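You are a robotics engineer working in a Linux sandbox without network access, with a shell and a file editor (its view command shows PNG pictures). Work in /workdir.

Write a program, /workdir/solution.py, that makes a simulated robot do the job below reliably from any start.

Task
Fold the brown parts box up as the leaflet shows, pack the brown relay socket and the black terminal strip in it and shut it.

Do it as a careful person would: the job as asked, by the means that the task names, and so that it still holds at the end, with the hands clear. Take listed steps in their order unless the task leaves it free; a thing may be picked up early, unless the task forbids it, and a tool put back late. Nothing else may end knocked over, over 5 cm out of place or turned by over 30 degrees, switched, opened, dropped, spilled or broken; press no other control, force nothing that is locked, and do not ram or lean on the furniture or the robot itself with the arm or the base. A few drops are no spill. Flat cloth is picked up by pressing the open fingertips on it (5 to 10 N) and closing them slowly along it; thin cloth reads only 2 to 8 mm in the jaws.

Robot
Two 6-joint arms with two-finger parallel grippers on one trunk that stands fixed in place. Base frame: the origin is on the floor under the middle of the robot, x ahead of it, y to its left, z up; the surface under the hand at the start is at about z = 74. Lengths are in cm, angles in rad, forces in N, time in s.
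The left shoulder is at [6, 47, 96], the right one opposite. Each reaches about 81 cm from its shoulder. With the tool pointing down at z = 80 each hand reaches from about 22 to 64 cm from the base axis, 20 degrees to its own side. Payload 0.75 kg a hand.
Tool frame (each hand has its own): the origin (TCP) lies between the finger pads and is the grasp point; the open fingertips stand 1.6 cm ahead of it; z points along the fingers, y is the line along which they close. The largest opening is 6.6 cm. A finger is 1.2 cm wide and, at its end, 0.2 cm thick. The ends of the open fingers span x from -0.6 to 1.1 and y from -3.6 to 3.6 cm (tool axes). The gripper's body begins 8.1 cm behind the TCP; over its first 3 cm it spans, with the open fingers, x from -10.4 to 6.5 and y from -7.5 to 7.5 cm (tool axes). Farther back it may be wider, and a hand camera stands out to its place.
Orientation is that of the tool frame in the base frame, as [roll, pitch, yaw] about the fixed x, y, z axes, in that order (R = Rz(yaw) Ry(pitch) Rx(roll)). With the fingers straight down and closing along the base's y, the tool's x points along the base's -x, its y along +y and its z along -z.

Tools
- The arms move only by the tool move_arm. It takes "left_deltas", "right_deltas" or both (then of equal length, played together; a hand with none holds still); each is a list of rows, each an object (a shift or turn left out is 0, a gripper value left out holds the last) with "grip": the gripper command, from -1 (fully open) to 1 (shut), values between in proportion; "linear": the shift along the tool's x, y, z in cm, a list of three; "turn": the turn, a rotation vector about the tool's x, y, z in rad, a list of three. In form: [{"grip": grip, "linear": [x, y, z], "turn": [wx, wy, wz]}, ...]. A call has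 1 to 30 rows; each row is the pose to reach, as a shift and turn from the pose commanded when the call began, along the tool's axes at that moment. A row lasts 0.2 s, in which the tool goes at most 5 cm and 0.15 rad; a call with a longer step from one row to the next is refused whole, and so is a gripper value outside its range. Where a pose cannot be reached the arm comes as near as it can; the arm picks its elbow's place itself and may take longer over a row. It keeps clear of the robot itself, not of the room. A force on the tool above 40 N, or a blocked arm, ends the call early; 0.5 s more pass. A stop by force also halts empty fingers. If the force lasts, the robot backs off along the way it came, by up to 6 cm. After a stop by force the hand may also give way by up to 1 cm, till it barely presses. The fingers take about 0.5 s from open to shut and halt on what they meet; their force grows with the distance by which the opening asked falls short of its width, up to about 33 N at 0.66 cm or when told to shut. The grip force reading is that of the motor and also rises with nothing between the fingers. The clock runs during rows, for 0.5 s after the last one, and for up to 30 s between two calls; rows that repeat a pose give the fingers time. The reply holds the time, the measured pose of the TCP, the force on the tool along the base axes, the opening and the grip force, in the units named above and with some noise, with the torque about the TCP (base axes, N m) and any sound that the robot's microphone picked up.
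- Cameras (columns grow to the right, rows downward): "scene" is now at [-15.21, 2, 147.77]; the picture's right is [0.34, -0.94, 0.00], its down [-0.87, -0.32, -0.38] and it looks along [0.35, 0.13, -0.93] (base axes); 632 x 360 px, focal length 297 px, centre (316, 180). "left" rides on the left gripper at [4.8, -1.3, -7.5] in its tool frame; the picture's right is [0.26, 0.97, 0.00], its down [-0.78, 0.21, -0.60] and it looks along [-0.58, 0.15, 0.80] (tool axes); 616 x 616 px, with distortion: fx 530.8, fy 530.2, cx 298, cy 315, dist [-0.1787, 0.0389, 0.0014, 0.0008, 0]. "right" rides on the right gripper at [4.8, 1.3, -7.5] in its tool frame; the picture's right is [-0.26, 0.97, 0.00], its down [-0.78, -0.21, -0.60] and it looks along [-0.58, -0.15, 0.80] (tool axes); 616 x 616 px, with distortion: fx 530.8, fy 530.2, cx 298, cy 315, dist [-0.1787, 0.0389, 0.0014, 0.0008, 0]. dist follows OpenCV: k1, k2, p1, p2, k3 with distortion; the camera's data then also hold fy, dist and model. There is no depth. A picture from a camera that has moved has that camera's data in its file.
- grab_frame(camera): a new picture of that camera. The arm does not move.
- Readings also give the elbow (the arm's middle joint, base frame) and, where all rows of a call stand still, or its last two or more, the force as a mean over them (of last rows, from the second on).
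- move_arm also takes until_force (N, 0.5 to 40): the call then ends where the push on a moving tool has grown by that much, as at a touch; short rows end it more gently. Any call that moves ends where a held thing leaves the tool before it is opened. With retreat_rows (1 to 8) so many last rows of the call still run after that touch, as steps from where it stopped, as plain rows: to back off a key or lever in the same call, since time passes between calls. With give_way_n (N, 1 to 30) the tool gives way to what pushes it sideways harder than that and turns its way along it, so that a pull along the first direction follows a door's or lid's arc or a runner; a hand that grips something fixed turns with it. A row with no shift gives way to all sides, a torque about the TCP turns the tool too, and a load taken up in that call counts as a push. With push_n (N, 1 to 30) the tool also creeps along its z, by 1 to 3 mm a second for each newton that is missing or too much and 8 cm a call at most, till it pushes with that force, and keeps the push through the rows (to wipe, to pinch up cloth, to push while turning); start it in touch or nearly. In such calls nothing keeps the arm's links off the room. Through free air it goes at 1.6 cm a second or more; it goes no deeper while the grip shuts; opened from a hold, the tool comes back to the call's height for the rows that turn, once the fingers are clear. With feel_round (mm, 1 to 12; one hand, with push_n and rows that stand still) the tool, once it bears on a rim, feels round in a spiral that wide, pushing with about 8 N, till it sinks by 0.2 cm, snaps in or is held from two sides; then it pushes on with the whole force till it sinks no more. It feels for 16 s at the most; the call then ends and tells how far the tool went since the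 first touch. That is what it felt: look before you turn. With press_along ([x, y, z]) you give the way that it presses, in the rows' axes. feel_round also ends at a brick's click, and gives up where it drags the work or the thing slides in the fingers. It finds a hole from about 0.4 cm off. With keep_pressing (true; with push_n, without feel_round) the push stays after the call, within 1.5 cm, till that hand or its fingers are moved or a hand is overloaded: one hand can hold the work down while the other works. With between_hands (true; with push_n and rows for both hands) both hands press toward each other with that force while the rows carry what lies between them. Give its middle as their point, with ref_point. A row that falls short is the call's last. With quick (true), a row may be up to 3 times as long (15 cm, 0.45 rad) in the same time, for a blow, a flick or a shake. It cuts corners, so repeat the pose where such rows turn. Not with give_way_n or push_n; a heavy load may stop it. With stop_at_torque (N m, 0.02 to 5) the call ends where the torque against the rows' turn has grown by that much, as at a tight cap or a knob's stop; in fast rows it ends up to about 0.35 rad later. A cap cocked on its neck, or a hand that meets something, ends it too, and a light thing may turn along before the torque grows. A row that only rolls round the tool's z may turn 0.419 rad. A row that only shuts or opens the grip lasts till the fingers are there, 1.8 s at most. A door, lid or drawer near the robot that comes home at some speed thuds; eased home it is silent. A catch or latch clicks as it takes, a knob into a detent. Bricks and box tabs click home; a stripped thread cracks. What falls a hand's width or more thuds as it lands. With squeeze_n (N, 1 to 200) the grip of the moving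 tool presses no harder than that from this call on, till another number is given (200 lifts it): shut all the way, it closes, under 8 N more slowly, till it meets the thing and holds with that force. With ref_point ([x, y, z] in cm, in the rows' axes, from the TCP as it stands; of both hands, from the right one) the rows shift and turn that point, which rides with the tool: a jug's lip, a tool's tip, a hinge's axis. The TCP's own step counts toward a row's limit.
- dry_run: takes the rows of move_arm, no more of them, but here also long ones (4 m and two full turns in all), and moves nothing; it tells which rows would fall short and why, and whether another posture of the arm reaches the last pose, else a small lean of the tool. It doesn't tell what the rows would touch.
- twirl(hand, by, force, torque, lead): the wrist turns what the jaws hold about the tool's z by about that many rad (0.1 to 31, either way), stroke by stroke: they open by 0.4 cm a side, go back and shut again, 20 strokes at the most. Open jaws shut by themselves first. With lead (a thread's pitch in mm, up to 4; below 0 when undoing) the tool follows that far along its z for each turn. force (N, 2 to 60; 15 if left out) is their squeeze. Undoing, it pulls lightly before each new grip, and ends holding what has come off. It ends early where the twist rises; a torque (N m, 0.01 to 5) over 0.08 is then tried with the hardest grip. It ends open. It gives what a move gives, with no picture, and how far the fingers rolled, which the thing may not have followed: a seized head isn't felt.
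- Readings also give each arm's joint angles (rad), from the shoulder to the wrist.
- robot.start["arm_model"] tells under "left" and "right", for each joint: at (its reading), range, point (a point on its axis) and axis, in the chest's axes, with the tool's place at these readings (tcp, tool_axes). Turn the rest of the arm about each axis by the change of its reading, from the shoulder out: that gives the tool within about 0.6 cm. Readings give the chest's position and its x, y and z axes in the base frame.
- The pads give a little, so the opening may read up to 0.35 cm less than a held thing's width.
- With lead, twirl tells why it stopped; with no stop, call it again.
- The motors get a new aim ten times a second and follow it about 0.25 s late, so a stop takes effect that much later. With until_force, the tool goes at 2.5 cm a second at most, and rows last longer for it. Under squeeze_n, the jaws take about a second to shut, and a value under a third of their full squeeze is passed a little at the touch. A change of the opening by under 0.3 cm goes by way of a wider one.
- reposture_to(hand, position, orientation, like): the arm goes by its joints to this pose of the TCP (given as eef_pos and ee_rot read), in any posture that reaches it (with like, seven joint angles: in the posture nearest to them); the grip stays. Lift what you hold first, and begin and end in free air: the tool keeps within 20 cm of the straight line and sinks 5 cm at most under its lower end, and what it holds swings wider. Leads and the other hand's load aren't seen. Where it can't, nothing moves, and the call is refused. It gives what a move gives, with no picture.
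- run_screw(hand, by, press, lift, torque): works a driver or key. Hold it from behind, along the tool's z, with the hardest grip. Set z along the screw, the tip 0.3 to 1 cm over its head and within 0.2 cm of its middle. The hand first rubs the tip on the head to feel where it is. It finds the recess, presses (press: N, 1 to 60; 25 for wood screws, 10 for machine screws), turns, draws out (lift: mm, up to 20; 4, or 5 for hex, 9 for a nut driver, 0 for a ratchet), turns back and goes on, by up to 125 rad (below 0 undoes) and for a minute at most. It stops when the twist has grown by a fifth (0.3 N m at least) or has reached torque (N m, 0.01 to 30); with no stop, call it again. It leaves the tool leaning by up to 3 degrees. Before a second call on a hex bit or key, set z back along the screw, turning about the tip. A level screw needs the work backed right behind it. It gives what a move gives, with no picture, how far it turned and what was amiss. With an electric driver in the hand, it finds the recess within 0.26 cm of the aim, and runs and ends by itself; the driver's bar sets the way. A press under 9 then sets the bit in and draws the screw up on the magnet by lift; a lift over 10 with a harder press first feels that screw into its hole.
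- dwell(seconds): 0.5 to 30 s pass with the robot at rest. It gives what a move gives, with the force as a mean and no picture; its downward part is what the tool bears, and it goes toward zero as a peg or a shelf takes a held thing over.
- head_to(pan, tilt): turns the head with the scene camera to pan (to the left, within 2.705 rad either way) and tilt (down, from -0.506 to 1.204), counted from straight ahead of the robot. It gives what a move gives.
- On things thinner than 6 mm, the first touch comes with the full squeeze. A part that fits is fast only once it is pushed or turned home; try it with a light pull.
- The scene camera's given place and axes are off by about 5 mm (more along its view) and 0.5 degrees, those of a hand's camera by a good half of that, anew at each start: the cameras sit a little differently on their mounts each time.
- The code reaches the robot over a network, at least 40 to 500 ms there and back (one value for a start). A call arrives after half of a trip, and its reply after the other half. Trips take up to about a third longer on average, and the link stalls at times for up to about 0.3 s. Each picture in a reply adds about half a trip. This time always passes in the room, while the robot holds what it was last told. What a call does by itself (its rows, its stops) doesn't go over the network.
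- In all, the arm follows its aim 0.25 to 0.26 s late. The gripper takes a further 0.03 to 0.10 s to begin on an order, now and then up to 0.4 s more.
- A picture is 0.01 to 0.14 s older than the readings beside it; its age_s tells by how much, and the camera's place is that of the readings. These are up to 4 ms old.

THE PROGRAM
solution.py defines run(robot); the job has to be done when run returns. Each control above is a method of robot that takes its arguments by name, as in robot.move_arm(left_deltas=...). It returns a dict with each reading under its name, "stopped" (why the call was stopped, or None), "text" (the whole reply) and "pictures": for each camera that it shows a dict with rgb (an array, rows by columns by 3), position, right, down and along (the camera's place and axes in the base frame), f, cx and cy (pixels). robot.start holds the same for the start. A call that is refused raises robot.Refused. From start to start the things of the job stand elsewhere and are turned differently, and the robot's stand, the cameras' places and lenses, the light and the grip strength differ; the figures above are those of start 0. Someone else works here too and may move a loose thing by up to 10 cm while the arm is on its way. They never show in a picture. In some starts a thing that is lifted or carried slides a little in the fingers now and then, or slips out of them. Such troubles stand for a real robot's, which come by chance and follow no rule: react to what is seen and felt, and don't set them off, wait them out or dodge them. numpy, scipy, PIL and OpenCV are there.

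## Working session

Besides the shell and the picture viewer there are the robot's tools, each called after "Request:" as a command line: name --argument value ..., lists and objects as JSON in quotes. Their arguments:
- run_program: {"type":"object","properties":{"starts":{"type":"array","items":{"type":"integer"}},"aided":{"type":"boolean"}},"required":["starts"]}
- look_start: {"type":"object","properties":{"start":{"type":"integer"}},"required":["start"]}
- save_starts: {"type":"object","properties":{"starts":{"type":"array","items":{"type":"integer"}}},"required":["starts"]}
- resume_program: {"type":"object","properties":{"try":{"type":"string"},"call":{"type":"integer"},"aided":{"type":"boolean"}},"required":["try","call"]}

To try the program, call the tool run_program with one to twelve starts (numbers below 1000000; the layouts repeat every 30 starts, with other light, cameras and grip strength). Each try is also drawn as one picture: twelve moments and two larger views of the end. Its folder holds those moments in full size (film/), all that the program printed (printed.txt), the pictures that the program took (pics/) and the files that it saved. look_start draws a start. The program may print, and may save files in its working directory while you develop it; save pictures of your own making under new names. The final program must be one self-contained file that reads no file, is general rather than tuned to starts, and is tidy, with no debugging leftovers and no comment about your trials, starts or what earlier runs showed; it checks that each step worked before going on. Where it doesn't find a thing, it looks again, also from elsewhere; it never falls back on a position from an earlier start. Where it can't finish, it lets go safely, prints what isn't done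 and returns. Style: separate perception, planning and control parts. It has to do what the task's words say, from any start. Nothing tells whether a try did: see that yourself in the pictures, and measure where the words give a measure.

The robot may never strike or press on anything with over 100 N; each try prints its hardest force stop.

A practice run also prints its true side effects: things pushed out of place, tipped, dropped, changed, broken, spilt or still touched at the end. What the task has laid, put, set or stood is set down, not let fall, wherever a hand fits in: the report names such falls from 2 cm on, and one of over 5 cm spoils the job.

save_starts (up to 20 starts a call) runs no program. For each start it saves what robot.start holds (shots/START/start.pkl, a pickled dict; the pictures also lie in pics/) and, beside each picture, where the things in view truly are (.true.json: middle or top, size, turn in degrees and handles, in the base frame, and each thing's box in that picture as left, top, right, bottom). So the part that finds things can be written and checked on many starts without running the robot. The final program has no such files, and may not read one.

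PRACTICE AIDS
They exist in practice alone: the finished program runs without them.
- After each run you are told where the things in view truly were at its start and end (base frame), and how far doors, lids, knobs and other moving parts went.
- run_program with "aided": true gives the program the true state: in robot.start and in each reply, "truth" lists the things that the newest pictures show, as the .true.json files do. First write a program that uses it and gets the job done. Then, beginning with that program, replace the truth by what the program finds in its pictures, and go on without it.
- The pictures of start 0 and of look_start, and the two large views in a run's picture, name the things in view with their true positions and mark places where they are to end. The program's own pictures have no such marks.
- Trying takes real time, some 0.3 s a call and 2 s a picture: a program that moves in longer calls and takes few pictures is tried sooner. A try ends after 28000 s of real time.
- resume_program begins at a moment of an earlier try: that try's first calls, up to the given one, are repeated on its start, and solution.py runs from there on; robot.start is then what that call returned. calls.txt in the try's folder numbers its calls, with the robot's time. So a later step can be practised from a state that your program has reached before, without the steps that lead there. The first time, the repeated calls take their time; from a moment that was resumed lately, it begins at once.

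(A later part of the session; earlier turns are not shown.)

```bash
cd /workdir && cat src/a_base.py
```

```text
import math
import re
from functools import partial

import cv2
import numpy as np
from scipy.spatial.transform import Rotation

# ======================================================================
# Geometry (cm, N, s; angles of folds and leans in degrees)
# ======================================================================

UP = np.array([0.0, 0.0, 1.0])
NONE = np.zeros(3)
TABLE = 74.0
CARD = 0.3
OPEN = 6.6


def unit(v):
    v = np.asarray(v, float)
    return v / np.linalg.norm(v)


def sin(deg):
    return math.sin(math.radians(deg))


def cos(deg):
    return math.cos(math.radians(deg))


def wrap(deg, period=360.0):
    return (deg + period / 2) % period - period / 2


def rodrigues(axis, rad):
    x, y, z = axis
    c, s = math.cos(rad), math.sin(rad)
    k = 1 - c
    return np.array([[c + x * x * k, x * y * k - z * s, x * z * k + y * s],
                     [y * x * k + z * s, c + y * y * k, y * z * k - x * s],
                     [z * x * k - y * s, z * y * k + x * s, c + z * z * k]])


def turn(axis, deg):
    return rodrigues(axis, math.radians(deg))


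def exp_rot(v):
    angle = math.sqrt(v[0] ** 2 + v[1] ** 2 + v[2] ** 2)
    return rodrigues(np.asarray(v) / angle, angle) if angle > 1e-14 else np.eye(3)


def log_rot(rot):
    return Rotation.from_matrix(rot).as_rotvec()


def nearest_rot(matrix):
    u, _, v = np.linalg.svd(matrix)
    return u @ v


def upright(x_axis):
    """Tool orientation with the fingers straight down and the tool's x along x_axis."""
    x = unit([x_axis[0], x_axis[1], 0.0])
    return np.column_stack([x, np.cross(-UP, x), -UP])


def leaned(rot, toward, deg):
    """rot with the gripper's body leaned by deg toward a horizontal direction."""
    return turn(unit(np.cross(UP, toward)), deg) @ rot


def _panels():
    """The blank: name -> (parent, point on the crease, outward direction, outline).

    Its frame lies in the middle of the base: u points to the front wall, w = z x u.
    """
    def strip(u0, w0, u1, w1):
        return [(u0, -w0), (u1, -w1), (u1, w1), (u0, w0)]

    panels = {
        'base': (None, None, None, strip(-7.7, 9.15, 7.65, 9.15)),
        'front': ('base', (7.65, 0), (1, 0), strip(7.65, 9.25, 13.15, 9.25)),
        'top': ('front', (13.15, 0), (1, 0), strip(13.15, 9.1, 13.8, 9.0)),
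        'inner': ('top', (13.8, 0), (1, 0), strip(13.8, 8.88, 19.25, 8.62)),
        'back': ('base', (-7.7, 0), (-1, 0), strip(-7.7, 9.25, -13.2, 9.25)),
        'lid': ('back', (-13.2, 0), (-1, 0), strip(-13.2, 8.6, -27.4, 8.6)),
        'flap': ('lid', (-27.4, 0), (-1, 0), strip(-27.4, 8.3, -32.15, 7.05)),
    }
    ear = [(7.3, 9.5), (13.33, 9.5), (13.33, 13.5), (11.3, 14.48), (7.3, 14.48)]
    wing = [(-13.68, 8.6), (-14.27, 10.12), (-15.3, 11.3), (-16.9, 12.46), (-18.92, 13.41),
            (-24.95, 13.42), (-26.8, 8.6)]
    for s in (1, -1):
        panels['side', s] = ('base', (0, 9.15 * s), (0, s),
                             [(-7.3, 9.15 * s), (7.3, 9.15 * s), (7.3, 14.68 * s), (-7.3, 14.68 * s)])
        panels['wing', s] = ('lid', (0, 8.6 * s), (0, s), [(u, w * s) for u, w in wing])
        for e in (1, -1):
            panels['ear', s, e] = (('side', s), (7.3 * e, 0), (e, 0), [(u * e, w * s) for u, w in ear])
    return panels


PANELS = _panels()
NEAR, FAR = 1, -1      # sign of w
FRONT, BACK = 1, -1    # sign of u


class Box:
    """Where the box lies and how far each crease is folded."""

    def __init__(self, x, y, heading, folds=None):
        self.x, self.y, self.heading = float(x), float(y), float(heading)
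        self.folds = dict(folds) if folds else {name: 0.0 for name in PANELS if name != 'base'}
        self.rot = turn(UP, self.heading)
        self.U, self.W = self.rot[:, 0], self.rot[:, 1]
        self.origin = np.array([self.x, self.y, TABLE])

    def placed(self, x, y, heading):
        return Box(x, y, heading, self.folds)

    def folded(self, folds):
        return Box(self.x, self.y, self.heading, {**self.folds, **folds})

    def at(self, u, w, z):
        return self.origin + self.rot @ np.array([u, w, z], float)

    def frames(self):
        """For each panel (rot, shift) from flat coordinates (z = 0 in mid card) to the base frame."""
        frames = {'base': (self.rot, self.origin + CARD / 2 * UP)}
        for name, (parent, point, out, _) in PANELS.items():
            if parent:
                rot, shift = frames[parent]
                fold = turn((out[1], -out[0], 0), self.folds[name])
                pivot = np.array([point[0], point[1], 0.0])
                frames[name] = (rot @ fold, shift + rot @ (pivot - fold @ pivot))
        return frames

    def point(self, panel, u, w, z=0.0):
        rot, shift = self.frames()[panel]
        return rot @ np.array([u, w, z], float) + shift

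    def holds(self, point):
        u, w, _ = (point - self.origin) @ self.rot
        return abs(u) < 7.5 and abs(w) < 9

    def corners(self):
        return [np.array([(u, w, 0) for u, w in PANELS[name][3]]) @ rot.T + shift
                for name, (rot, shift) in self.frames().items()]


class Part:
    """A part that stands on a level; its size is along its heading and across it."""

    def __init__(self, centre, level, heading, size):
        self.foot, self.heading, self.size = np.array([centre[0], centre[1], level], float), heading, size


JOINTS = [0, 1, 3, 4, 5, 6]


class Kinematics:
    """An arm's chain, in terms of its joint readings; offsets say how far the true angles differ."""

    def __init__(self, model, offsets=0.0):
        chest = np.array([0, 0, 96.0])
        self.model = model
        self.home = np.array(model['at'])[JOINTS] - offsets
        self.limits = np.array(model['range'])[JOINTS]
        self.points = np.array(model['point'])[JOINTS] + chest
        self.axes = np.array([unit(model['axis'][j]) for j in JOINTS])
        self.tcp = np.array(model['tcp']) + chest
        self.tool = nearest_rot(np.array(model['tool_axes']).T)
        self.shoulder = self.points[1]

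    def chain(self, q):
        """TCP, tool orientation, and the joints' axes and places."""
        rot, shift, axes, points = np.eye(3), np.zeros(3), [], []
        for axis, point, angle in zip(self.axes, self.points, q - self.home):
            axes.append(rot @ axis)
            points.append(rot @ point + shift)
            step = rodrigues(axis, angle)
            shift = shift + rot @ (point - step @ point)
            rot = rot @ step
        return rot @ self.tcp + shift, rot @ self.tool, np.array(axes), np.array(points)

    def forward(self, q):
        pos, rot, axes, points = self.chain(q)
        return pos, rot, np.vstack([np.cross(axes, pos - points).T, axes.T])

    def weight(self, q):
        """The torque (N m) of the arm's own weight at each joint."""
        tcp, _, axes, points = self.chain(q)
        torque = np.zeros(6)
        for last, mass, middle in ((1, 0.8, (points[1] + points[2]) / 2), (2, 0.9, (points[2] + points[4]) / 2),
                                   (5, 0.9, 0.6 * points[4] + 0.4 * tcp)):
            torque[:last + 1] += 0.098 * mass * np.sum(np.cross(middle - points, -UP) * axes, axis=1)[:last + 1]
        return torque

    def inverse(self, pos, rot, q):
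        """Joint angles near q for a pose, and whether they reach it."""
        q = np.array(q, float)
        weight = np.array([1, 1, 1, 20, 20, 20.0])
        for _ in range(40):
            p, r, jac = self.forward(q)
            error = np.r_[pos - p, log_rot(rot @ r.T)] * weight
            if np.linalg.norm(error) < 2e-3:
                break
            jac = jac * weight[:, None]
            step = np.linalg.solve(jac.T @ jac + 0.3 * np.eye(6), jac.T @ error)
            q = np.clip(q + step * min(1, 0.4 / np.abs(step).max()), *self.limits.T)
        return q, np.linalg.norm(error) < 0.05 and q[2] > 0.15

    def posture(self, pos, rot):
        """The plainest joint angles for a pose (wrist least twisted), or None if it is out of reach."""
        reach = pos - 20 * rot[:, 2] - self.shoulder
        rest = self.tcp - self.shoulder
        swing = math.atan2(reach[1], reach[0]) - math.atan2(rest[1], rest[0])
        found = []
        for twist, roll in ((0, 0), (0, 2.2), (0, -2.2), (1.3, -1.3), (-1.3, 1.3)):
            q, reached = self.inverse(pos, rot, [self.home[0] + swing * self.axes[0][2], 0.6, 1.7, twist, 0.7, roll])
            if reached:
                found.append(q)
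                if abs(q[3]) < 1.6 and abs(q[5]) < 2.7:
                    break
        return min(found, key=lambda q: abs(q[3]) + 3 * max(0, abs(q[5]) - 2.7), default=None)


class Trouble(Exception):
    """A step did not go as it should."""


class Way:
    """A waypoint: TCP pose, opening, and the force that the fingertips are to exert there."""

    def __init__(self, pos, rot, gap, force=NONE):
        self.pos, self.rot, self.gap, self.force = np.asarray(pos, float), rot, gap, force

    def but(self, shift=NONE, gap=None, force=None):
        return Way(self.pos + shift, self.rot, self.gap if gap is None else gap,
                   self.force if force is None else force)

    def tip(self, toward=None):
        return self.pos + tip_offset(self.rot, self.gap, toward)

    def turned(self, pivot, rot):
        return Way(pivot + rot @ (self.pos - pivot), rot @ self.rot, self.gap, self.force)


def tip_offset(rot, gap, toward=None):
    """From the TCP to the tip of the finger on the side `toward` (None: midway between the tips)."""
    side = 0.0 if toward is None else np.sign(rot[:, 1] @ toward)
    return rot @ np.array([0.27, side * gap / 2, 1.6])


def tip_at(point, rot, gap, toward=None, force=NONE):
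    return Way(point - tip_offset(rot, gap, toward), rot, gap, force)


def distance(a, b):
    """The shift (cm) and the turn (rad) between two waypoints."""
    return np.linalg.norm(b.pos - a.pos), np.linalg.norm(log_rot(a.rot.T @ b.rot))


def between(a, b, count):
    """count even steps from waypoint a to b."""
    spin = log_rot(a.rot.T @ b.rot)
    return [Way(a.pos + t * (b.pos - a.pos), a.rot @ exp_rot(t * spin), a.gap + t * (b.gap - a.gap),
                a.force + t * (b.force - a.force)) for t in np.arange(1, count + 1) / count]


def interpolate(start, ways, step):
    rows = []
    for way in ways:
        shift, spin = distance(start, way)
        need = max(shift / step, spin / 0.125, abs(way.gap - start.gap) / 2.2, np.linalg.norm(way.force - start.force) / 10)
        rows += between(start, way, max(1, math.ceil(need - 1e-6)))
        start = way
    return rows
```

```bash
cd /workdir && cat src/b_perception.py
```

```text
# ======================================================================
# Perception
# ======================================================================

def warmth(rgb):
    return (rgb[..., 0] - rgb[..., 2]) / (rgb[..., 0] + rgb[..., 2] + 20)


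def redness(rgb):
    return (rgb[..., 0] - rgb[..., 1]) / (rgb[..., 0] + rgb[..., 1] + 20)


def yellowness(rgb):
    return (rgb[..., 1] - rgb[..., 2]) / (rgb[..., 1] + rgb[..., 2] + 20)


def is_card(rgb):
    return warmth(rgb) > 0.09


def is_table(rgb):
    return redness(rgb) < -0.075


def white_balance(rgb):
    """Gains that give the green table its true colour."""
    rgb = rgb.astype(np.float32)
    table = rgb[(redness(rgb) < -0.08) & (rgb[..., 1] > rgb[..., 2]) & (rgb[..., 1] > 60) & (rgb[..., 1] < 245)]
    if len(table) < 2000:
        return None
    return np.float32([0.728, 1.0, 0.862]) / np.median(table / table[:, 1:2], axis=0)


class View:
    """A picture and the place of its camera. kin and joints are those of the arm that carries it."""

    def __init__(self, camera, picture, gains, kin=None, joints=None):
        self.camera, self.kin, self.joints = camera, kin, joints
        self.rgb = cv2.GaussianBlur(picture['rgb'].astype(np.float32) * gains, (0, 0), 1.0 if kin else 0.5)
        self.focal = np.array([picture['f'], picture.get('fy', picture['f'])])
        self.centre = np.array([picture['cx'], picture['cy']])
        self.dist = picture.get('dist', np.zeros(5))
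        axes = np.column_stack([picture['right'], picture['down'], picture['along']])
        self.reported = self.pos, self.rot = np.array(picture['position'], float), nearest_rot(axes)

    def hide_fingers(self, gap):
        """Blacken the hand's own fingers, which mirror the colours around them."""
        tcp, rot = self.kin.chain(self.joints)[:2]
        for side in (1, -1):
            corners = [(x, side * y, 1.8 - back) for back in (0, 3, 5) for x in (-0.4 - 0.41 * back, 1.0 + 0.26 * back)
                       for y in (gap / 2 - 0.2, gap / 2 + 0.5 + 0.45 * back)]
            cv2.fillConvexPoly(self.rgb, cv2.convexHull(np.int32(self.project(corners @ rot.T + tcp))), (0, 0, 0))

    def correct(self, errors):
        """Place the camera, given how it sits on its mount (6 numbers) and its arm's joint offsets (6)."""
        pos, rot = self.reported
        if self.kin:
            read, true = self.kin.chain(self.joints), self.kin.chain(self.joints + errors[6:])
            spin = true[1] @ read[1].T
            pos, rot = true[0] + spin @ (pos - read[0]), spin @ rot
        self.pos, self.rot = pos + rot @ errors[:3], rot @ exp_rot(errors[3:6])
        return self

    def project(self, points):
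        local = (points - self.pos) @ self.rot
        x, y = np.moveaxis(np.clip(local[..., :2] / np.maximum(local[..., 2:], 0.1), -5, 5), -1, 0)
        k1, k2, p1, p2, _ = self.dist
        r2 = np.minimum(x * x + y * y, 1.5)
        radial = 1 + k1 * r2 + k2 * r2 * r2
        bent = [x * radial + 2 * p1 * x * y + p2 * (r2 + 2 * x * x), y * radial + p1 * (r2 + 2 * y * y) + 2 * p2 * x * y]
        return np.stack(bent, -1) * self.focal + self.centre

    def colours(self, pixels):
        """The picture's colours at these pixels; black outside it."""
        flat = pixels.reshape(len(pixels), -1, 2).astype(np.float32)
        return cv2.remap(self.rgb, flat, None, cv2.INTER_LINEAR).reshape(pixels.shape[:-1] + (3,))


class Outline:
    """The panels' edges in short straight pieces, in flat coordinates."""

    def __init__(self):
        self.names, self.bounds, pieces = list(PANELS), [], []
        for index, name in enumerate(self.names):
            corners = np.array([(u, w, 0.0) for u, w in PANELS[name][3]])
            normals = []
            for a, b in zip(corners, np.roll(corners, -1, axis=0)):
                out = unit(np.cross(b - a, UP))
                normals.append(out * np.sign(out @ (a - corners.mean(axis=0))))
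                count = math.ceil(np.linalg.norm(b - a) / 1.8)
                pieces += [(index, a + (k + 0.5) / count * (b - a), (b - a) / count / 2, normals[-1]) for k in range(count)]
            self.bounds.append((np.array(normals), np.sum(np.array(normals) * corners, axis=1)))
        self.panel, self.middle, self.half, self.out = (np.array(column) for column in zip(*pieces))

    def borne_by(self, crease):
        """The pieces that move with a crease."""
        names = {crease}
        for name, (parent, *_) in PANELS.items():
            if parent in names:
                names.add(name)
        return np.flatnonzero(np.isin(self.panel, [self.names.index(name) for name in names]))

    def frames(self, box):
        frames = box.frames()
        return [np.array([frames[name][k] for name in self.names]) for k in (0, 1)]

    def first_hit(self, frames, eye, points, own):
        """How far each point stands before the first other panel in its line of sight (negative: behind)."""
        rays, nearest, clearance = points - eye, np.full(len(points), np.inf), np.full(len(points), np.inf)
        for index, (rot, shift, (normals, limits)) in enumerate(zip(*frames, self.bounds)):
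            start, local = (eye - shift) @ rot, rays @ rot
            depth = -start[2] / np.where(np.abs(local[:, 2]) < 1e-6, 1e-6, local[:, 2])
            hit = np.all((start + depth[:, None] * local) @ normals.T < limits, axis=1)
            hit &= (depth > 0) & (depth < nearest) & (own != index)
            nearest[hit], clearance[hit] = depth[hit], ((depth - 1) * np.abs(local[:, 2]))[hit]
        return clearance


OUTLINE = Outline()


class Edges:
    """The pieces of outline that a view should show, and what it does show within reach (cm) of each."""

    STEPS = np.arange(-21, 22)

    def __init__(self, view, box, reach, pieces=None):
        self.view = view
        frames = OUTLINE.frames(box)
        pieces = np.arange(len(OUTLINE.panel)) if pieces is None else pieces
        panel = OUTLINE.panel[pieces]
        rot = frames[0][panel]
        point, half, out = (np.einsum('nij,nj->ni', rot, v[pieces]) for v in (OUTLINE.middle, OUTLINE.half, OUTLINE.out))
        point = point + frames[1][panel]
        across = np.cross(half, point - view.pos)
        length = np.linalg.norm(across, axis=1) / np.linalg.norm(point - view.pos, axis=1)
        across *= (np.sign(np.sum(across * out, axis=1)) / np.linalg.norm(across, axis=1))[:, None]
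        beside = OUTLINE.first_hit(frames, view.pos, point + 0.7 * across, panel)
        rim = np.isinf(beside)
        face = CARD / 2 * np.sign(np.sum(across * rot[:, :, 2], axis=1)) * rim
        point = point + face[:, None] * rot[:, :, 2]
        depth = (point - view.pos) @ view.rot[:, 2]
        pixel = view.project(point)
        shown = ((OUTLINE.first_hit(frames, view.pos, point, panel) > -0.25) & (beside > 0.9) & (length > 0.2) & (depth > 4)
                 & np.all((pixel > 0) & (pixel < view.rgb.shape[1::-1]), axis=1))
        self.panel, self.rim, self.length = panel[shown], rim[shown], length[shown]
        self.flat = (OUTLINE.middle[pieces] + face[:, None] * UP)[shown]
        self.grain = depth[shown] / view.focal[0]
        self.found, self.support = np.zeros(shown.sum(), bool), np.zeros(shown.sum())
        self.planes = np.zeros((shown.sum(), 3))
        if shown.any():
            self.search(point[shown], half[shown], across[shown], reach)

    def search(self, point, half, across, reach):
        view, step = self.view, np.maximum(self.grain / 2, reach / 16)
        line = view.project(point[:, None] + np.linspace(-0.8, 0.8, 6)[:, None] * half[:, None])
        way = view.project(point + step[:, None] * across) - view.project(point)
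        rgb = view.colours(line[:, :, None] + self.STEPS[:, None] * way[:, None, None])
        card, table, rgb = is_card(rgb).mean(axis=1) > 0.6, is_table(rgb).mean(axis=1) > 0.8, rgb.mean(axis=1)
        inside, before, after, outside = np.s_[:, :-10], np.s_[:, 3:-7], np.s_[:, 7:-3], np.s_[:, 10:]
        brown, light = rgb[..., 0] - rgb[..., 2], rgb.sum(axis=2)
        behind = table[outside] | (~card[outside] & (rgb[outside][..., 2] > np.maximum(rgb[inside][..., 0], 150)))
        rim = (brown[before] - brown[after]) / (light[inside] + 30) / 0.06 * behind
        seam = np.abs(light[before] - light[after]) / (light[before] + light[after] + 30) / 0.06 * card[outside]
        offset = self.STEPS[5:-5] * step[:, None]
        strength = np.maximum(np.where(self.rim[:, None], rim, seam) * card[inside], 0)
        best = np.argmax(strength * np.exp(-(offset / reach) ** 2), axis=1)[:, None]
        near = np.clip(best + np.arange(-2, 3), 0, offset.shape[1] - 1)
        weight = np.take_along_axis(strength, near, 1) ** 3 + 1e-9
        offset = np.sum(np.take_along_axis(offset, near, 1) * weight, axis=1) / weight.sum(axis=1)
        strength = np.minimum(np.take_along_axis(strength, best, 1)[:, 0], 1)
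        self.found = (strength > 0.45) & (np.abs(offset) < reach) & (self.rim | (reach < 1))
        planes = np.cross(half, point + offset[:, None] * across - view.pos)
        self.planes = planes / np.linalg.norm(planes, axis=1)[:, None] @ view.rot
        against = np.where(self.rim, np.maximum(table[:, 15], 0.5 * card[:, 27]), np.maximum(table[:, 15], 0.3 * card[:, 21]))
        agree = strength * np.exp(-(offset / reach) ** 2) * np.where(self.rim, 1.0, 0.7) * self.found
        self.support = self.length * np.where(self.found, agree, -against)

    def misses(self, frames):
        """How far (cm) each found piece lies from the edge in the picture."""
        panel = self.panel[self.found]
        point = np.einsum('nij,nj->ni', frames[0][panel], self.flat[self.found]) + frames[1][panel]
        return np.sum((point - self.view.pos) @ self.view.rot * self.planes[self.found], axis=1)

    def noise(self):
        return (np.where(self.rim, 0.07, 0.25) + 0.4 * self.grain)[self.found]


def adjust(model, spread, views, reaches):
    """The parameters (and their uncertainty) that lay the outline on the views' edges.

    model(x) returns the box and may move the views' cameras; spread is how far x may lie from zero.
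    """
    x = np.zeros(len(spread))
    for reach in reaches:
        box = model(x)
        edges = [Edges(view, box, reach) for view in views]
        noise = np.concatenate([e.noise() for e in edges])

        def misses(x):
            frames = OUTLINE.frames(model(x))
            return np.concatenate([e.misses(frames) for e in edges])

        miss = misses(x)
        slope = np.column_stack([(misses(x + nudge) - miss) / 0.01 for nudge in np.diag(0.01 * spread)])
        move = np.zeros(len(x))
        for share in (0.7, 0.5, 0.35, 0.25, 0.25):
            weight = 1 / (noise * (1 + ((miss + slope @ move) / (share * reach + noise)) ** 2)) ** 2
            normal = slope.T * weight @ slope + np.eye(len(x))
            move = -np.linalg.solve(normal, slope.T @ (weight * miss) + x / spread)
        x = x + move * spread
    return x, spread * np.sqrt(np.diag(np.linalg.inv(normal)))


def agreement(box, views):
    """The share of the outline in sight that the views bear out, and its length (cm)."""
    support = np.concatenate([Edges(view, box, 0.6).support for view in views])
    length = 2 * np.abs(support).sum()
    return 2 * support.clip(0).sum() / (length + 1e-6), length


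def sweep(box, views, ranges):
    """The box with some creases set to the angles, within their ranges, that the views bear out best."""
    pieces = np.unique(np.concatenate([OUTLINE.borne_by(name) for name in ranges]))
    grid = np.meshgrid(*[np.arange(low, high + 0.1, step) for low, high, step in ranges.values()])
    trials = [box.folded(dict(zip(ranges, angles))) for angles in np.reshape(grid, (len(ranges), -1)).T]
    return max(trials, key=lambda trial: sum(Edges(view, trial, 0.5, pieces).support.sum() for view in views))


def fit(box, views, play):
    """The box moved and bent a little to match the views; play: crease -> how far it may be off."""
    def model(x):
        folds = {name: box.folds[name] + change for name, change in zip(play, x[3:])}
        return box.placed(box.x + x[0], box.y + x[1], box.heading + x[2]).folded(folds)

    return model(adjust(model, np.array([1.0, 1.0, 4.0, *play.values()]), views, (1.6, 0.8, 0.5, 0.4))[0])


class Map:
    """A square of a level, as a view shows it."""

    def __init__(self, view, centre, half, scale, z):
        self.view, self.centre, self.scale, self.z = view, np.array(centre[:2], float), scale, z
        self.steps = np.arange(-int(half * scale), int(half * scale) + 1) / scale
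        self.x, self.y = np.meshgrid(centre[0] + self.steps, centre[1] + self.steps, indexing='ij')
        self.rgb = view.colours(view.project(np.stack([self.x, self.y, np.full_like(self.x, z)], -1)))

    def cover(self, bodies):
        """The cells that these convex bodies (each a set of corners) hide from the camera."""
        mask = np.zeros(self.x.shape, np.uint8)
        for corners in bodies:
            rays = corners - self.view.pos
            shadow = (self.view.pos + rays * (self.z - self.view.pos[2]) / rays[:, 2:])[:, :2]
            cells = (shadow - self.centre - self.steps[0])[:, ::-1] * self.scale
            cv2.fillConvexPoly(mask, cv2.convexHull(np.int32(cells * 16)), 1, shift=4)
        return mask

    def spread(self, mask, by):
        """A mask grown (or shrunk) by so many cm."""
        disc = cv2.getStructuringElement(cv2.MORPH_ELLIPSE, (2 * round(abs(by) * self.scale) + 1,) * 2)
        return cv2.dilate(mask, disc) if by > 0 else cv2.erode(mask, disc)

    def close(self, mask, by):
        return self.spread(self.spread(mask, by), -by)

    def match(self, evidence, bodies, reach, fringe):
        """The best score of bodies shifted by up to reach (cm), with evidence under them and none around; the shift."""
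        shape = cv2.GaussianBlur(np.float32(self.cover(bodies)), (0, 0), 0.7)
        cut = int(reach * self.scale)
        pattern = (shape - 0.5 * (self.spread(shape, fringe) - shape))[cut:-cut, cut:-cut]
        scores = cv2.matchTemplate(evidence, pattern, cv2.TM_CCORR) / self.scale ** 2
        return scores.max(), (np.array(np.unravel_index(np.argmax(scores), scores.shape)) - cut) / self.scale


def locate(box, view, reach, headings):
    """The box at the place within reach (cm), and the heading, where it covers most brown and least green."""
    table = Map(view, box.origin, reach + 45, 1.5, TABLE)
    brown = np.float32(is_card(table.rgb)) - 1.5 * np.float32(is_table(table.rgb))
    matches = [(*table.match(brown, box.placed(box.x, box.y, h).corners(), reach, 2), h) for h in headings]
    _, shift, heading = max(matches, key=lambda match: match[0])
    return box.placed(box.x + shift[0], box.y + shift[1], heading)


def track(box, views, doubts):
    """The box as the views show it, or None. The first view is the head's.

    Each doubt gives ranges (low, high, step) for creases that may have changed; the others keep their angles.
    """
    doubtful = [name for ranges in doubts for name in ranges]
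    play = {name: 3.0 for name, angle in box.folds.items() if abs(angle) > 3} | dict.fromkeys(doubtful, 5.0)

    def refine(box):
        box = fit(box, views, {})
        for ranges in doubts:
            box = sweep(box, views, ranges)
        return fit(box, views, play)

    found = refine(box)
    if agreement(found, views[:1])[0] < 0.88:
        other = refine(locate(box, views[0], 14, box.heading + np.arange(-44, 45, 4)))
        found = max(found, other, key=lambda b: sum(Edges(view, b, 0.6).support.sum() for view in views))
    share, length = agreement(found, views)
    if share < 0.7 or length < 25:
        return None
    return box.placed(found.x, found.y, found.heading).folded({name: found.folds[name] for name in doubtful})


class Surroundings:
    """The order board and the table's near edge, from a view of the head with the arms out of the way."""

    def __init__(self, view, box):
        table = Map(view, (45, -5), 50, 2, TABLE + 0.5)
        pale = np.uint8((warmth(table.rgb) > 0.06) & (table.rgb[..., 1] > 60))
        pale[table.spread(table.cover(box.corners()), 1) > 0] = 0
        pale = cv2.morphologyEx(pale, cv2.MORPH_OPEN, np.ones((3, 3), np.uint8)) > 0
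        self.board = np.column_stack([table.x[pale], table.y[pale]])
        green = is_table(table.rgb) & (table.rgb[..., 1] > 0.55 * np.median(table.rgb[is_table(table.rgb), 1]))
        starts = table.x[np.argmax(green, axis=0), 0]
        free = ~table.cover(box.corners())[np.argmax(green, axis=0) - 2, np.arange(len(starts))].astype(bool)
        lanes = free & green.any(axis=0) & (np.abs(table.y[0] + 22) < 32)
        self.edge = float(np.median(starts[lanes]))

    def room(self, low, high):
        """The y up to which the table is free between two values of x."""
        x, y = self.board.T
        return float(y[(x > low) & (x < high) & (y > -10)].min(initial=np.inf))


def find_parts(view, centre, half, scale):
    """The colourless things of a part's size that stand free on the table, the board or the card."""
    height = 1.4
    ground = Map(view, centre, half, scale, TABLE + 1 + height / 2)
    colour = cv2.GaussianBlur(np.ptp(ground.rgb, axis=2), (0, 0), 0.1 * scale)
    around = ground.close(colour, 3.5)
    plain = np.uint8((colour < 0.6 * around) & (yellowness(ground.rgb) < 0.11) & ~is_table(ground.rgb))
    count, labels = cv2.connectedComponents(ground.spread(ground.spread(ground.close(plain, 0.4), -0.6), 0.6))
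    light = np.log(ground.rgb[..., 1] + 30)
    slope = cv2.Sobel(light, cv2.CV_32F, 0, 1) + 1j * cv2.Sobel(light, cv2.CV_32F, 1, 0)
    parts = []
    for label in range(1, count):
        blob = np.uint8(labels == label)
        if not 7 < blob.sum() / scale ** 2 < 50:
            continue
        near = ground.spread(blob, 0.4) > 0
        ring = ground.rgb[(ground.spread(blob, 1.4) > 0) & ~near]
        if np.mean((is_table(ring) | (warmth(ring) > 0.06)) & (ring[:, 1] > 40)) < 0.85:
            continue
        heading = np.degrees(np.angle(np.sum((slope ** 4 / (np.abs(slope) ** 2 + 1e-6))[near]))) / 4
        axes = turn(UP, heading)[:2, :2]
        low, high = np.percentile(np.column_stack([ground.x[blob > 0], ground.y[blob > 0]]) @ axes, (4, 96), axis=0)
        ray = np.r_[axes @ (low + high) / 2, ground.z] - view.pos
        level = TABLE + (0 if np.mean(is_table(ring)) > 0.75 else 1)
        middle = view.pos + ray * (level + height / 2 - view.pos[2]) / ray[2]
        size = (high - low) / 0.92 - 0.6 * height * np.abs(ray[:2] @ axes / ray[2])
        parts.append(Part(middle, level, heading + 90 * (size[1] > size[0]), np.sort(size)[::-1]))
    return parts


class Eyes:
    """The three cameras, with what is known of their errors."""

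    SPREAD = {'scene': np.r_[0.5, 0.5, 0.9, np.radians([0.5] * 3)],
              'left': np.r_[[0.25] * 3, np.radians([0.3] * 3 + [2.5] * 6)],
              'right': np.r_[[0.25] * 3, np.radians([0.3] * 3 + [2.5] * 6)]}

    def __init__(self):
        self.errors = {camera: np.zeros(len(spread)) for camera, spread in self.SPREAD.items()}
        self.gains = {}

    def view(self, camera, picture, kin=None, joints=None, gap=None):
        if self.gains.get(camera) is None:
            self.gains[camera] = white_balance(picture['rgb'])
        gains = np.ones(3, np.float32) if self.gains[camera] is None else self.gains[camera]
        view = View(camera, picture, gains, kin, joints)
        if kin:
            view.hide_fingers(gap)
        return view.correct(self.errors[camera])

    def calibrate(self, box, views):
        """Find the cameras' and the joints' errors from views of the flat blank; returns its place."""
        spread = np.concatenate([[1.5, 1.5, 2.0], *self.SPREAD.values()])
        cuts = 3 + np.cumsum([0] + [len(s) for s in self.SPREAD.values()])

        def model(x):
            self.errors = {camera: x[a:b] for camera, a, b in zip(self.SPREAD, cuts, cuts[1:])}
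            for view in views:
                view.correct(self.errors[view.camera])
            return box.placed(box.x + x[0], box.y + x[1], box.heading + x[2])

        return model(adjust(model, spread, views, (5.0, 3.5, 2.0, 1.0, 0.5, 0.3, 0.3))[0])
```

```bash
cd /workdir && cat src/c_planning.py
```

```text
# ======================================================================
# Planning: the hands' waypoints for each step, from where the box and the parts are
# ======================================================================

SQUARE = 90.0          # the heading at which the box is worked on: front wall to the left
PLATFORM = 17.5        # the robot's own platform overhangs the table up to this x
REST = {'left': Way([26, 45, 100], upright([-1, 0, 0]), OPEN), 'right': Way([26, -47, 100], upright([-1, 0, 0]), OPEN)}


class Places:
    """Where the box is put for each step: within both arms' reach, on the table and clear of the board."""

    def __init__(self, around):
        y = min(-19.0, around.room(19, 52) - 21.5)
        self.side = {FAR: (34.5, y), NEAR: (max(40.3, min(around.edge, 26) + 16.5), y)}
        self.front = (32.0, min(y, around.room(27, 37) - 25))
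        y = min(-10.0, around.room(19, 50) - 12)
        self.roll, self.lid = (31.0, y), (35.5, y)


def bearing(box, u, w, x_axis, lean, gap):
    """The fingertips on the flat card at (u, w), the hand leaning toward its own x."""
    return tip_at(box.at(u, w, CARD + 0.3 * abs(sin(lean))), leaned(upright(x_axis), x_axis, lean), gap)


def astride(box, panel, u, w, along, flip, gap):
    """The jaws on both sides of a panel, with the tips at (u, w) and pointing along it."""
    rot, shift = box.frames()[panel]
    z, y = rot @ unit([along[0], along[1], 0]), flip * rot[:, 2]
    return tip_at(rot @ np.array([u, w, 0]) + shift, np.column_stack([np.cross(y, z), y, z]), gap)


def lengthwise(box, lean):
    """The hand closing along the box's length, its body leaning toward the front."""
    return leaned(upright(box.W), box.U, lean)


def drawn_back(way, by):
    return way.but(-by * way.rot[:, 2], force=NONE)


def feasible(kin, way):
    """Within reach with some to spare, and with the gripper's body clear of the robot's platform."""
    body = np.array([(x, y, -8.0) for x, y in ((6.5, 0), (-11, 0), (0, 7.5), (0, -7.5))]) @ way.rot.T + way.pos
    return (np.all((body[:, 0] > PLATFORM + 2) | (body[:, 2] > 87))
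            and np.linalg.norm(way.pos - 20 * way.rot[:, 2] - kin.shoulder) < 59 and kin.posture(way.pos, way.rot) is not None)


def first_feasible(kin, options):
    """The first option (a list of waypoints) that the arm can follow."""
    for ways in options:
        if all(feasible(kin, way) for way in ways):
            return ways
    raise Trouble('it is out of reach')


def viewpoint(hand, target, distance, rot):
    """The waypoint at which the hand's camera looks at a target."""
    side = 1 if hand == 'right' else -1
    camera, sight = np.array([4.8, 1.3 * side, -7.5]), np.array([-0.58, -0.15 * side, 0.8])
    return Way(target - rot @ (camera + distance * sight), rot, OPEN)


def survey_ways(box, hand):
    """Viewpoints around the flat blank in postures varied enough to tell the joints' offsets apart."""
    U, W = box.U, box.W
    views = {'right': [(-14, 3, 28, -W - 0.4 * U, -U, 10), (-2, -9, 20, -U, -U, 0), (-4, 4, 24, -U, -U, 18), (0, 0, 36, -U, -U, 0),
                       (-20, -5, 24, W, U, 10), (-22, -6, 26, W, -U, 45), (-24, 2, 24, U, -U, 30), (0, 0, 33, U, -U, 30)],
             'left': [(12, 2, 22, -W, U, 20), (2, 0, 30, U, U, 22), (12, 7, 19, U, U, 0), (8, 0, 33, U, U, 0),
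                      (14, -5, 22, W, U, 18), (8, -4, 27, W, U, 45), (12, 0, 30, W - U, U, 25)]}[hand]
    return [viewpoint(hand, box.at(u, w, 0), distance, leaned(upright(x), toward, lean))
            for u, w, distance, x, toward, lean in views]


def overhead(box):
    return viewpoint('right', box.at(1, 0, 3), 31, leaned(upright(box.U), -box.U, 33))


def drag_ways(kin, box, goal, spots):
    """Fingertips on the flat blank at one of the spots: where they start and where they are at the goal."""
    def options():
        for lean in (0, 20, 33):
            for u, w in spots:
                yield [bearing(b, u, w, unit((kin.shoulder - box.at(u, w, 0)) * (1, 1, 0)), lean, 1.0) for b in (box, goal)]

    return first_feasible(kin, options())


def drag_path(way, box, goal, count):
    """The rows of a hand that presses on the blank and takes it from its place to the goal."""
    spot = (way.tip() - box.origin) @ box.rot
    start, change = np.array([box.x, box.y, box.heading]), [goal.x - box.x, goal.y - box.y, wrap(goal.heading - box.heading)]
    tips = [box.placed(*(start + t * np.array(change))).at(*spot) for t in np.linspace(0, 1, count + 1)]
    pull = 0.45 * abs(way.force[2]) * min(1.0, np.linalg.norm(tips[-1] - tips[0]) / 0.5)
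    rows = [way.but(b - tips[0], force=way.force + pull * unit(b - a + 1e-9)) for a, b in zip(tips, tips[1:])]
    return [way.but(force=rows[0].force)] + rows + [rows[-1], rows[-1].but(force=way.force)]


def side_grips(kin, box, goal):
    """The right hand astride the raised far side: at the box's place and at the goal."""
    def grip(b, lean):
        return astride(b.folded({('side', FAR): 93}), ('side', FAR), -2, -12.4, (sin(lean), cos(lean)), 1, 3)

    return first_feasible(kin, ([grip(box, lean), grip(goal, lean)] for lean in (0, 18, 32)))


def wall_grips(kin, box, goal):
    """The left hand astride the finished front wall: at the box's place and at the goal."""
    def grip(b, w, lean):
        return tip_at(b.at(7.33, w, 2.5), leaned(upright(b.W), b.W, lean), 3)

    return first_feasible(kin, ([grip(box, w, lean), grip(goal, w, lean)] for w, lean in ((1.5, 15), (3, 25), (3, 35))))


def ledge(box, u, z, w=3):
    """The backs of the left hand's shut fingers toward the top of the front wall."""
    return tip_at(box.at(u, w, z), lengthwise(box, 56), 0)


class SidePlan:
    """A side is first prised off the table, then pushed up and far enough over to stay upright."""

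    U = -4.0

    def __init__(self, box, side):
        self.box, self.side, self.out = box, side, side * box.W
        self.crease = box.at(self.U, 9.15 * side, 0)
        self.rot = leaned(leaned(upright(-box.U), -box.U, 30), self.out, 4)

    def straddle(self, tilt):
        """One fingertip on the table just outside the edge, the other on the card at the crease."""
        return tip_at(self.crease + 5.93 * self.out, leaned(upright(-self.box.U), self.out, tilt), OPEN, self.out)

    def prise(self, way, pivot, angles):
        return [way.but(force=-19 * UP).turned(pivot, turn(np.cross(self.out, UP), a)) for a in angles]

    def hold(self, kin):
        box = self.box
        return first_feasible(kin, ([bearing(box, u, -0.5 - 1.5 * self.side, turn(UP, 15) @ box.U, lean, 4.5)]
                                    for u, lean in ((5.5, 40), (6.5, 44), (9, 44), (11, 44))))[0]

    def at(self, r, z, force=NONE):
        return tip_at(self.crease + r * self.out + z * UP, self.rot, OPEN, self.out, force)

    def across(self, angle):
        return -sin(angle) * self.out + cos(angle) * UP

    def under_edge(self, angle):
        return self.at(5.55 * cos(angle), max(0, 5.55 * sin(angle) - 1.1), 3 * self.across(angle) - 2 * self.out)

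    def on_face(self, angle):
        return self.at(4.6 * cos(angle) + 0.15 * sin(angle), 4.6 * sin(angle) + 0.15 - 0.15 * cos(angle), 3 * self.across(angle))

    def rise(self):
        return [self.at(5.4, 0.4), *map(self.under_edge, range(20, 80, 8)), *map(self.on_face, range(85, 136, 10))]

    def angle(self, way):
        """The side's angle, by the place of the fingertip that pushes it."""
        tip = way.tip(self.out) - self.crease
        return math.degrees(math.atan2(tip[2] - 0.15, tip @ self.out)) + 2

    def further(self, angle, force):
        return self.on_face(angle).but(force=-force * (cos(28) * UP + sin(28) * self.out))

    def leave(self):
        return [self.on_face(a).but(force=NONE) for a in range(140, 89, -15)] + [self.at(3, 5), self.at(3.5, 8)]


class EarPlan:
    """An ear is pinched lightly, swung far past square and brought back to it."""

    TOP = 157

    def __init__(self, box, side, end):
        self.box, self.side, self.end, self.name = box, side, end, ('ear', side, end)
        self.begin = box.folds[self.name]

    def at(self, angle, gap, inward=0.0):
        side, end = self.side, self.end
        lean = 24 if (side, end) == (NEAR, FRONT) else 0
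        box = self.box.folded({('side', side): 91, self.name: angle})
        way = astride(box, self.name, 11.6 * end, 12.7 * side, (end * sin(lean), -side * cos(lean)), -end, gap)
        return way.but(-inward * side * box.W)

    def swing(self):
        angles = np.linspace(self.begin, self.TOP, math.ceil((self.TOP - self.begin) / 7) + 1)
        return [self.at(a, 0.33, np.interp(a, (60, 110), (0.2, 0.6)) * (a > self.begin)) for a in angles]

    def leave(self):
        last = self.at(90, 1.6).but(0.65 * self.end * self.box.U)
        return [self.at(self.TOP - 10, 1.0, 0.6), *[self.at(a, 1.6, 0.4) for a in np.linspace(self.TOP - 17, 100, 6)],
                last, last, last.but(gap=3), last.but(6 * UP, 3)]


class FrontPlan:
    """The front wall is raised by its free end; then the inner wall is rolled over the ears and pressed home."""

    W = 1.0

    def __init__(self, box):
        self.box = box

    def tilted(self, way):
        """A grip on the far side, after rolling the box about its near crease so that its front edge lifts."""
        return way.turned(self.box.at(0, 8.5, 0), turn(self.box.U, -10))

    def under(self, angle, r=9.7):
        box = self.box.folded({'front': angle, 'top': 0, 'inner': 0})
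        lean, gap = np.interp(angle, (40, 80), (45, 18)), np.interp(angle, (20, 45), (OPEN, 3.0))
        return tip_at(box.point('front', 7.65 + r, 0, -0.15), lengthwise(box, lean), gap, box.U)

    def push(self, front, top, inner, r, lean, gap=None):
        """The inner fingertip on the inner wall; the outer one backs the front wall unless gap is given."""
        box = self.box
        tip = box.folded({'front': front, 'top': top, 'inner': inner}).point('inner', 13.8 + r, self.W, -CARD / 2)
        if gap is None:
            gap = min(6.5, (7.9 - (tip - box.origin) @ box.U) / cos(lean))
        return tip_at(tip, lengthwise(box, lean), gap, -box.U)

    def approach(self):
        folds = self.box.folds
        return self.push(folds['front'], folds['top'], folds['inner'], 4.0, 30, 6.5).but(2.2 * self.box.U)

    def raise_wall(self):
        folds = self.box.folds
        path = [(60, 2, 1, 4.0, 30), (75, 3, 2, 3.5, 30), (86, 6, 4, 2.7, 30), (89, 20, 8, 2.4, 30), (89, 35, 12, 2.5, 31),
                (89, 48, 16, 2.9, 32)]
        return [self.push(a, max(t, min(folds['top'], 48)), max(i, min(folds['inner'], 16)), r, lean, 6.5)
                for a, t, i, r, lean in path if a > min(folds['front'], 80)] + [self.push(88, 55, 20, 3.3, 32, 6)]

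    def roll(self):
        return [self.push(90, *pose) for pose in ((60, 22, 3.5, 32), (75, 28, 3.8, 25), (85, 35, 4, 17), (90, 45, 4.2, 9),
                                                  (90, 55, 4.4, 3), (90, 65, 4.5, 0))]

    def pinch(self, gap, z, lean=0, force=NONE):
        """The jaws astride the double wall, the outer fingertip on the front wall at height z."""
        return tip_at(self.box.at(7.85, self.W, z), lengthwise(self.box, lean), gap, self.box.U, force)

    def flat_on_top(self):
        return tip_at(self.box.at(5.3, self.W, 6.5), lengthwise(self.box, 80), OPEN, -UP)


class LidPlan:
    """The back wall and the lid are raised by the flap; then the wings and the flap are swung in."""

    def __init__(self, box):
        self.box = box

    def tilted(self, way):
        """A grip on the front wall, after tipping the box forward so that the flap lifts."""
        return way.turned(self.box.at(7.8, 0, 0), turn(self.box.W, 8))

    def under(self, back, gap):
        box = self.box.folded({'back': back, 'lid': 0, 'flap': 0})
        return tip_at(box.point('flap', -29.3, -2.5, -0.15), lengthwise(box, -58), gap, -UP)

    def on_flap(self, gap, **folds):
        return astride(self.box.folded({'lid': 0, 'flap': 0} | folds), 'flap', -29.3, -2.5, (1, 0), 1, gap)

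    def over(self, lid, lean, gap):
        box = self.box.folded({'back': 91, 'lid': lid, 'flap': 0})
        return tip_at(box.point('flap', -29.3, -2.5, -0.2), lengthwise(box, lean), gap, -box.U)

    def raise_back(self):
        return ([self.under(a, np.interp(a, (8, 32), (OPEN, 1.2))) for a in range(8, 33, 6)]
                + [self.on_flap(1.2, back=a) for a in range(38, 91, 7)]
                + [self.over(*pose) for pose in ((12, 0, 1.5), (24, 0, 2.2), (36, 0, 2.8), (48, -4, 3.3), (58, -8, 3.6))])

    def leave_back(self):
        last = self.on_flap(5, back=45, lid=30)
        return [self.over(40, -4, 3.3), self.on_flap(4, back=65, lid=32), last, drawn_back(last, 6)]

    def wing(self, side, angle, gap):
        name = ('wing', side)
        return astride(self.box.folded({name: angle}), name, -23.8, 11.9 * side, (cos(20), -side * sin(20)), -side, gap)

    def flap(self, angle, gap):
        """On the flap; the lid sinks as it is swung, to keep the hand within reach."""
        folds = self.box.folds
        back = np.interp(angle, (folds['flap'] + 20, max(90, folds['flap'] + 40)), (folds['back'], 55 - folds['lid']))
        return self.on_flap(gap, back=back, lid=folds['lid'], flap=angle)


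class ShutPlan:
    """The right hand raises the back wall and lowers the lid while the left one steers the flap in."""

    def __init__(self, box):
        self.box = box

    def behind(self, back, lid, lean, gap, r=4.5):
        tip = self.box.folded({'back': back, 'lid': lid}).point('lid', -13.2 - r, 0, -0.2)
        return tip_at(tip, lengthwise(self.box, -lean), gap, self.box.U)

    def approach(self):
        start = self.behind(self.box.folds['back'], self.box.folds['lid'], 74, 0.5, 4.8)
        return [start.but(-14 * self.box.U + 12 * UP), start.but(-12 * self.box.U + UP), start.but(-1.5 * self.box.U), start]

    def cradle(self, lid, down=0, forward=0):
        """One fingertip on the lid and one on the back wall, which keeps that wall upright."""
        r = np.interp(lid, (35, 75), (4.6, 5.7))
        apart = np.array([1.7 + r * cos(lid) + 0.2 * sin(lid), r * sin(lid) + 0.2 - 0.2 * cos(lid)])
        way = self.behind(90, lid, 90 - math.degrees(math.atan2(apart[1], apart[0])), np.linalg.norm(apart), r)
        return way.but(force=-down * UP + forward * self.box.U)

    def raise_back(self):
        back, lid = self.box.folds['back'], self.box.folds['lid']
        return [self.behind(a, lid, lean, gap) for a, lean, gap in ((45, 74, 1.5), (58, 72, 3), (70, 72, 4.5), (85, 70, 5.9))
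                if a > min(back, 80)] + [self.cradle(lid + 3, 1, 2)]

    def lower_lid(self):
        path = ((38, 1, 2), (44, 1, 2), (50, 2, 2), (56, 2, 2), (61, 2, 1))
        return [self.cradle(*pose) for pose in path if pose[0] > min(self.box.folds['lid'] + 3, 60)]

    def horn(self, lid, flap, z=None, push=3):
        """The left hand's shut fingers against the flap's edge, like a shoehorn."""
        box = self.box
        edge = box.folded({'back': 90, 'lid': lid, 'flap': flap}).point('flap', -32.15, 0, -0.15)
        tip = np.r_[edge[:2], edge[2] - 1.8 if z is None else TABLE + z]
        return tip_at(tip, lengthwise(box, 25), 0).but(0.2 * box.U, force=-push * box.U)


class PackPlan:
    """A part is taken across one of its sides and set down at w in the box, by a hand that leans to reach."""

    def __init__(self, kin, box, part, w):
        def options():
            for lean, off in ((22, 70), (30, 70), (37, 60)):
                for quarter in (0, 2, 1, 3):
                    toward = turn(UP, part.heading + 90 * quarter)[:, 0]
                    if toward @ unit((kin.shoulder - part.foot) * (1, 1, 0)) > cos(off):
                        self.width = part.size[1 - quarter % 2]
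                        grip = tip_at(part.foot + 0.45 * UP, leaned(upright(toward), toward, lean), min(OPEN, self.width + 2.4))
                        tipped = 2.7 * sin(abs(lean - 26))
                        drop = tip_at(box.at(0.3, w, CARD + 0.5 + tipped), leaned(upright(box.U), box.U, 26), 0)
                        yield [grip.but(6 * UP), grip, drop]

        _, self.grip, self.drop = first_feasible(kin, options())
        self.box = box

    def carry(self):
        """Waypoints that keep low, and rise only to pass the front wall."""
        low = self.drop.but(15 * self.box.U + 4.2 * UP)
        return low, [self.drop.but(12 * self.box.U + 6.6 * UP), self.drop.but(2.5 * self.box.U + 6.6 * UP), self.drop.but(3 * UP)]


def part_viewpoints(kin, part):
    """Viewpoints for the left camera that show a part clear of the fingers, steepest first."""
    toward = unit((kin.shoulder - part.foot) * (1, 1, 0))
    ways = [viewpoint('left', part.foot + 2.5 * turn(UP, swing) @ -toward, distance,
                      leaned(upright(turn(UP, swing) @ toward), turn(UP, swing) @ toward, lean))
            for lean, distance in ((-20, 22), (-8, 24), (5, 26)) for swing in (0, 40)]
    return [way for way in ways if way.tip()[2] > TABLE + 8 and feasible(kin, way)]
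```

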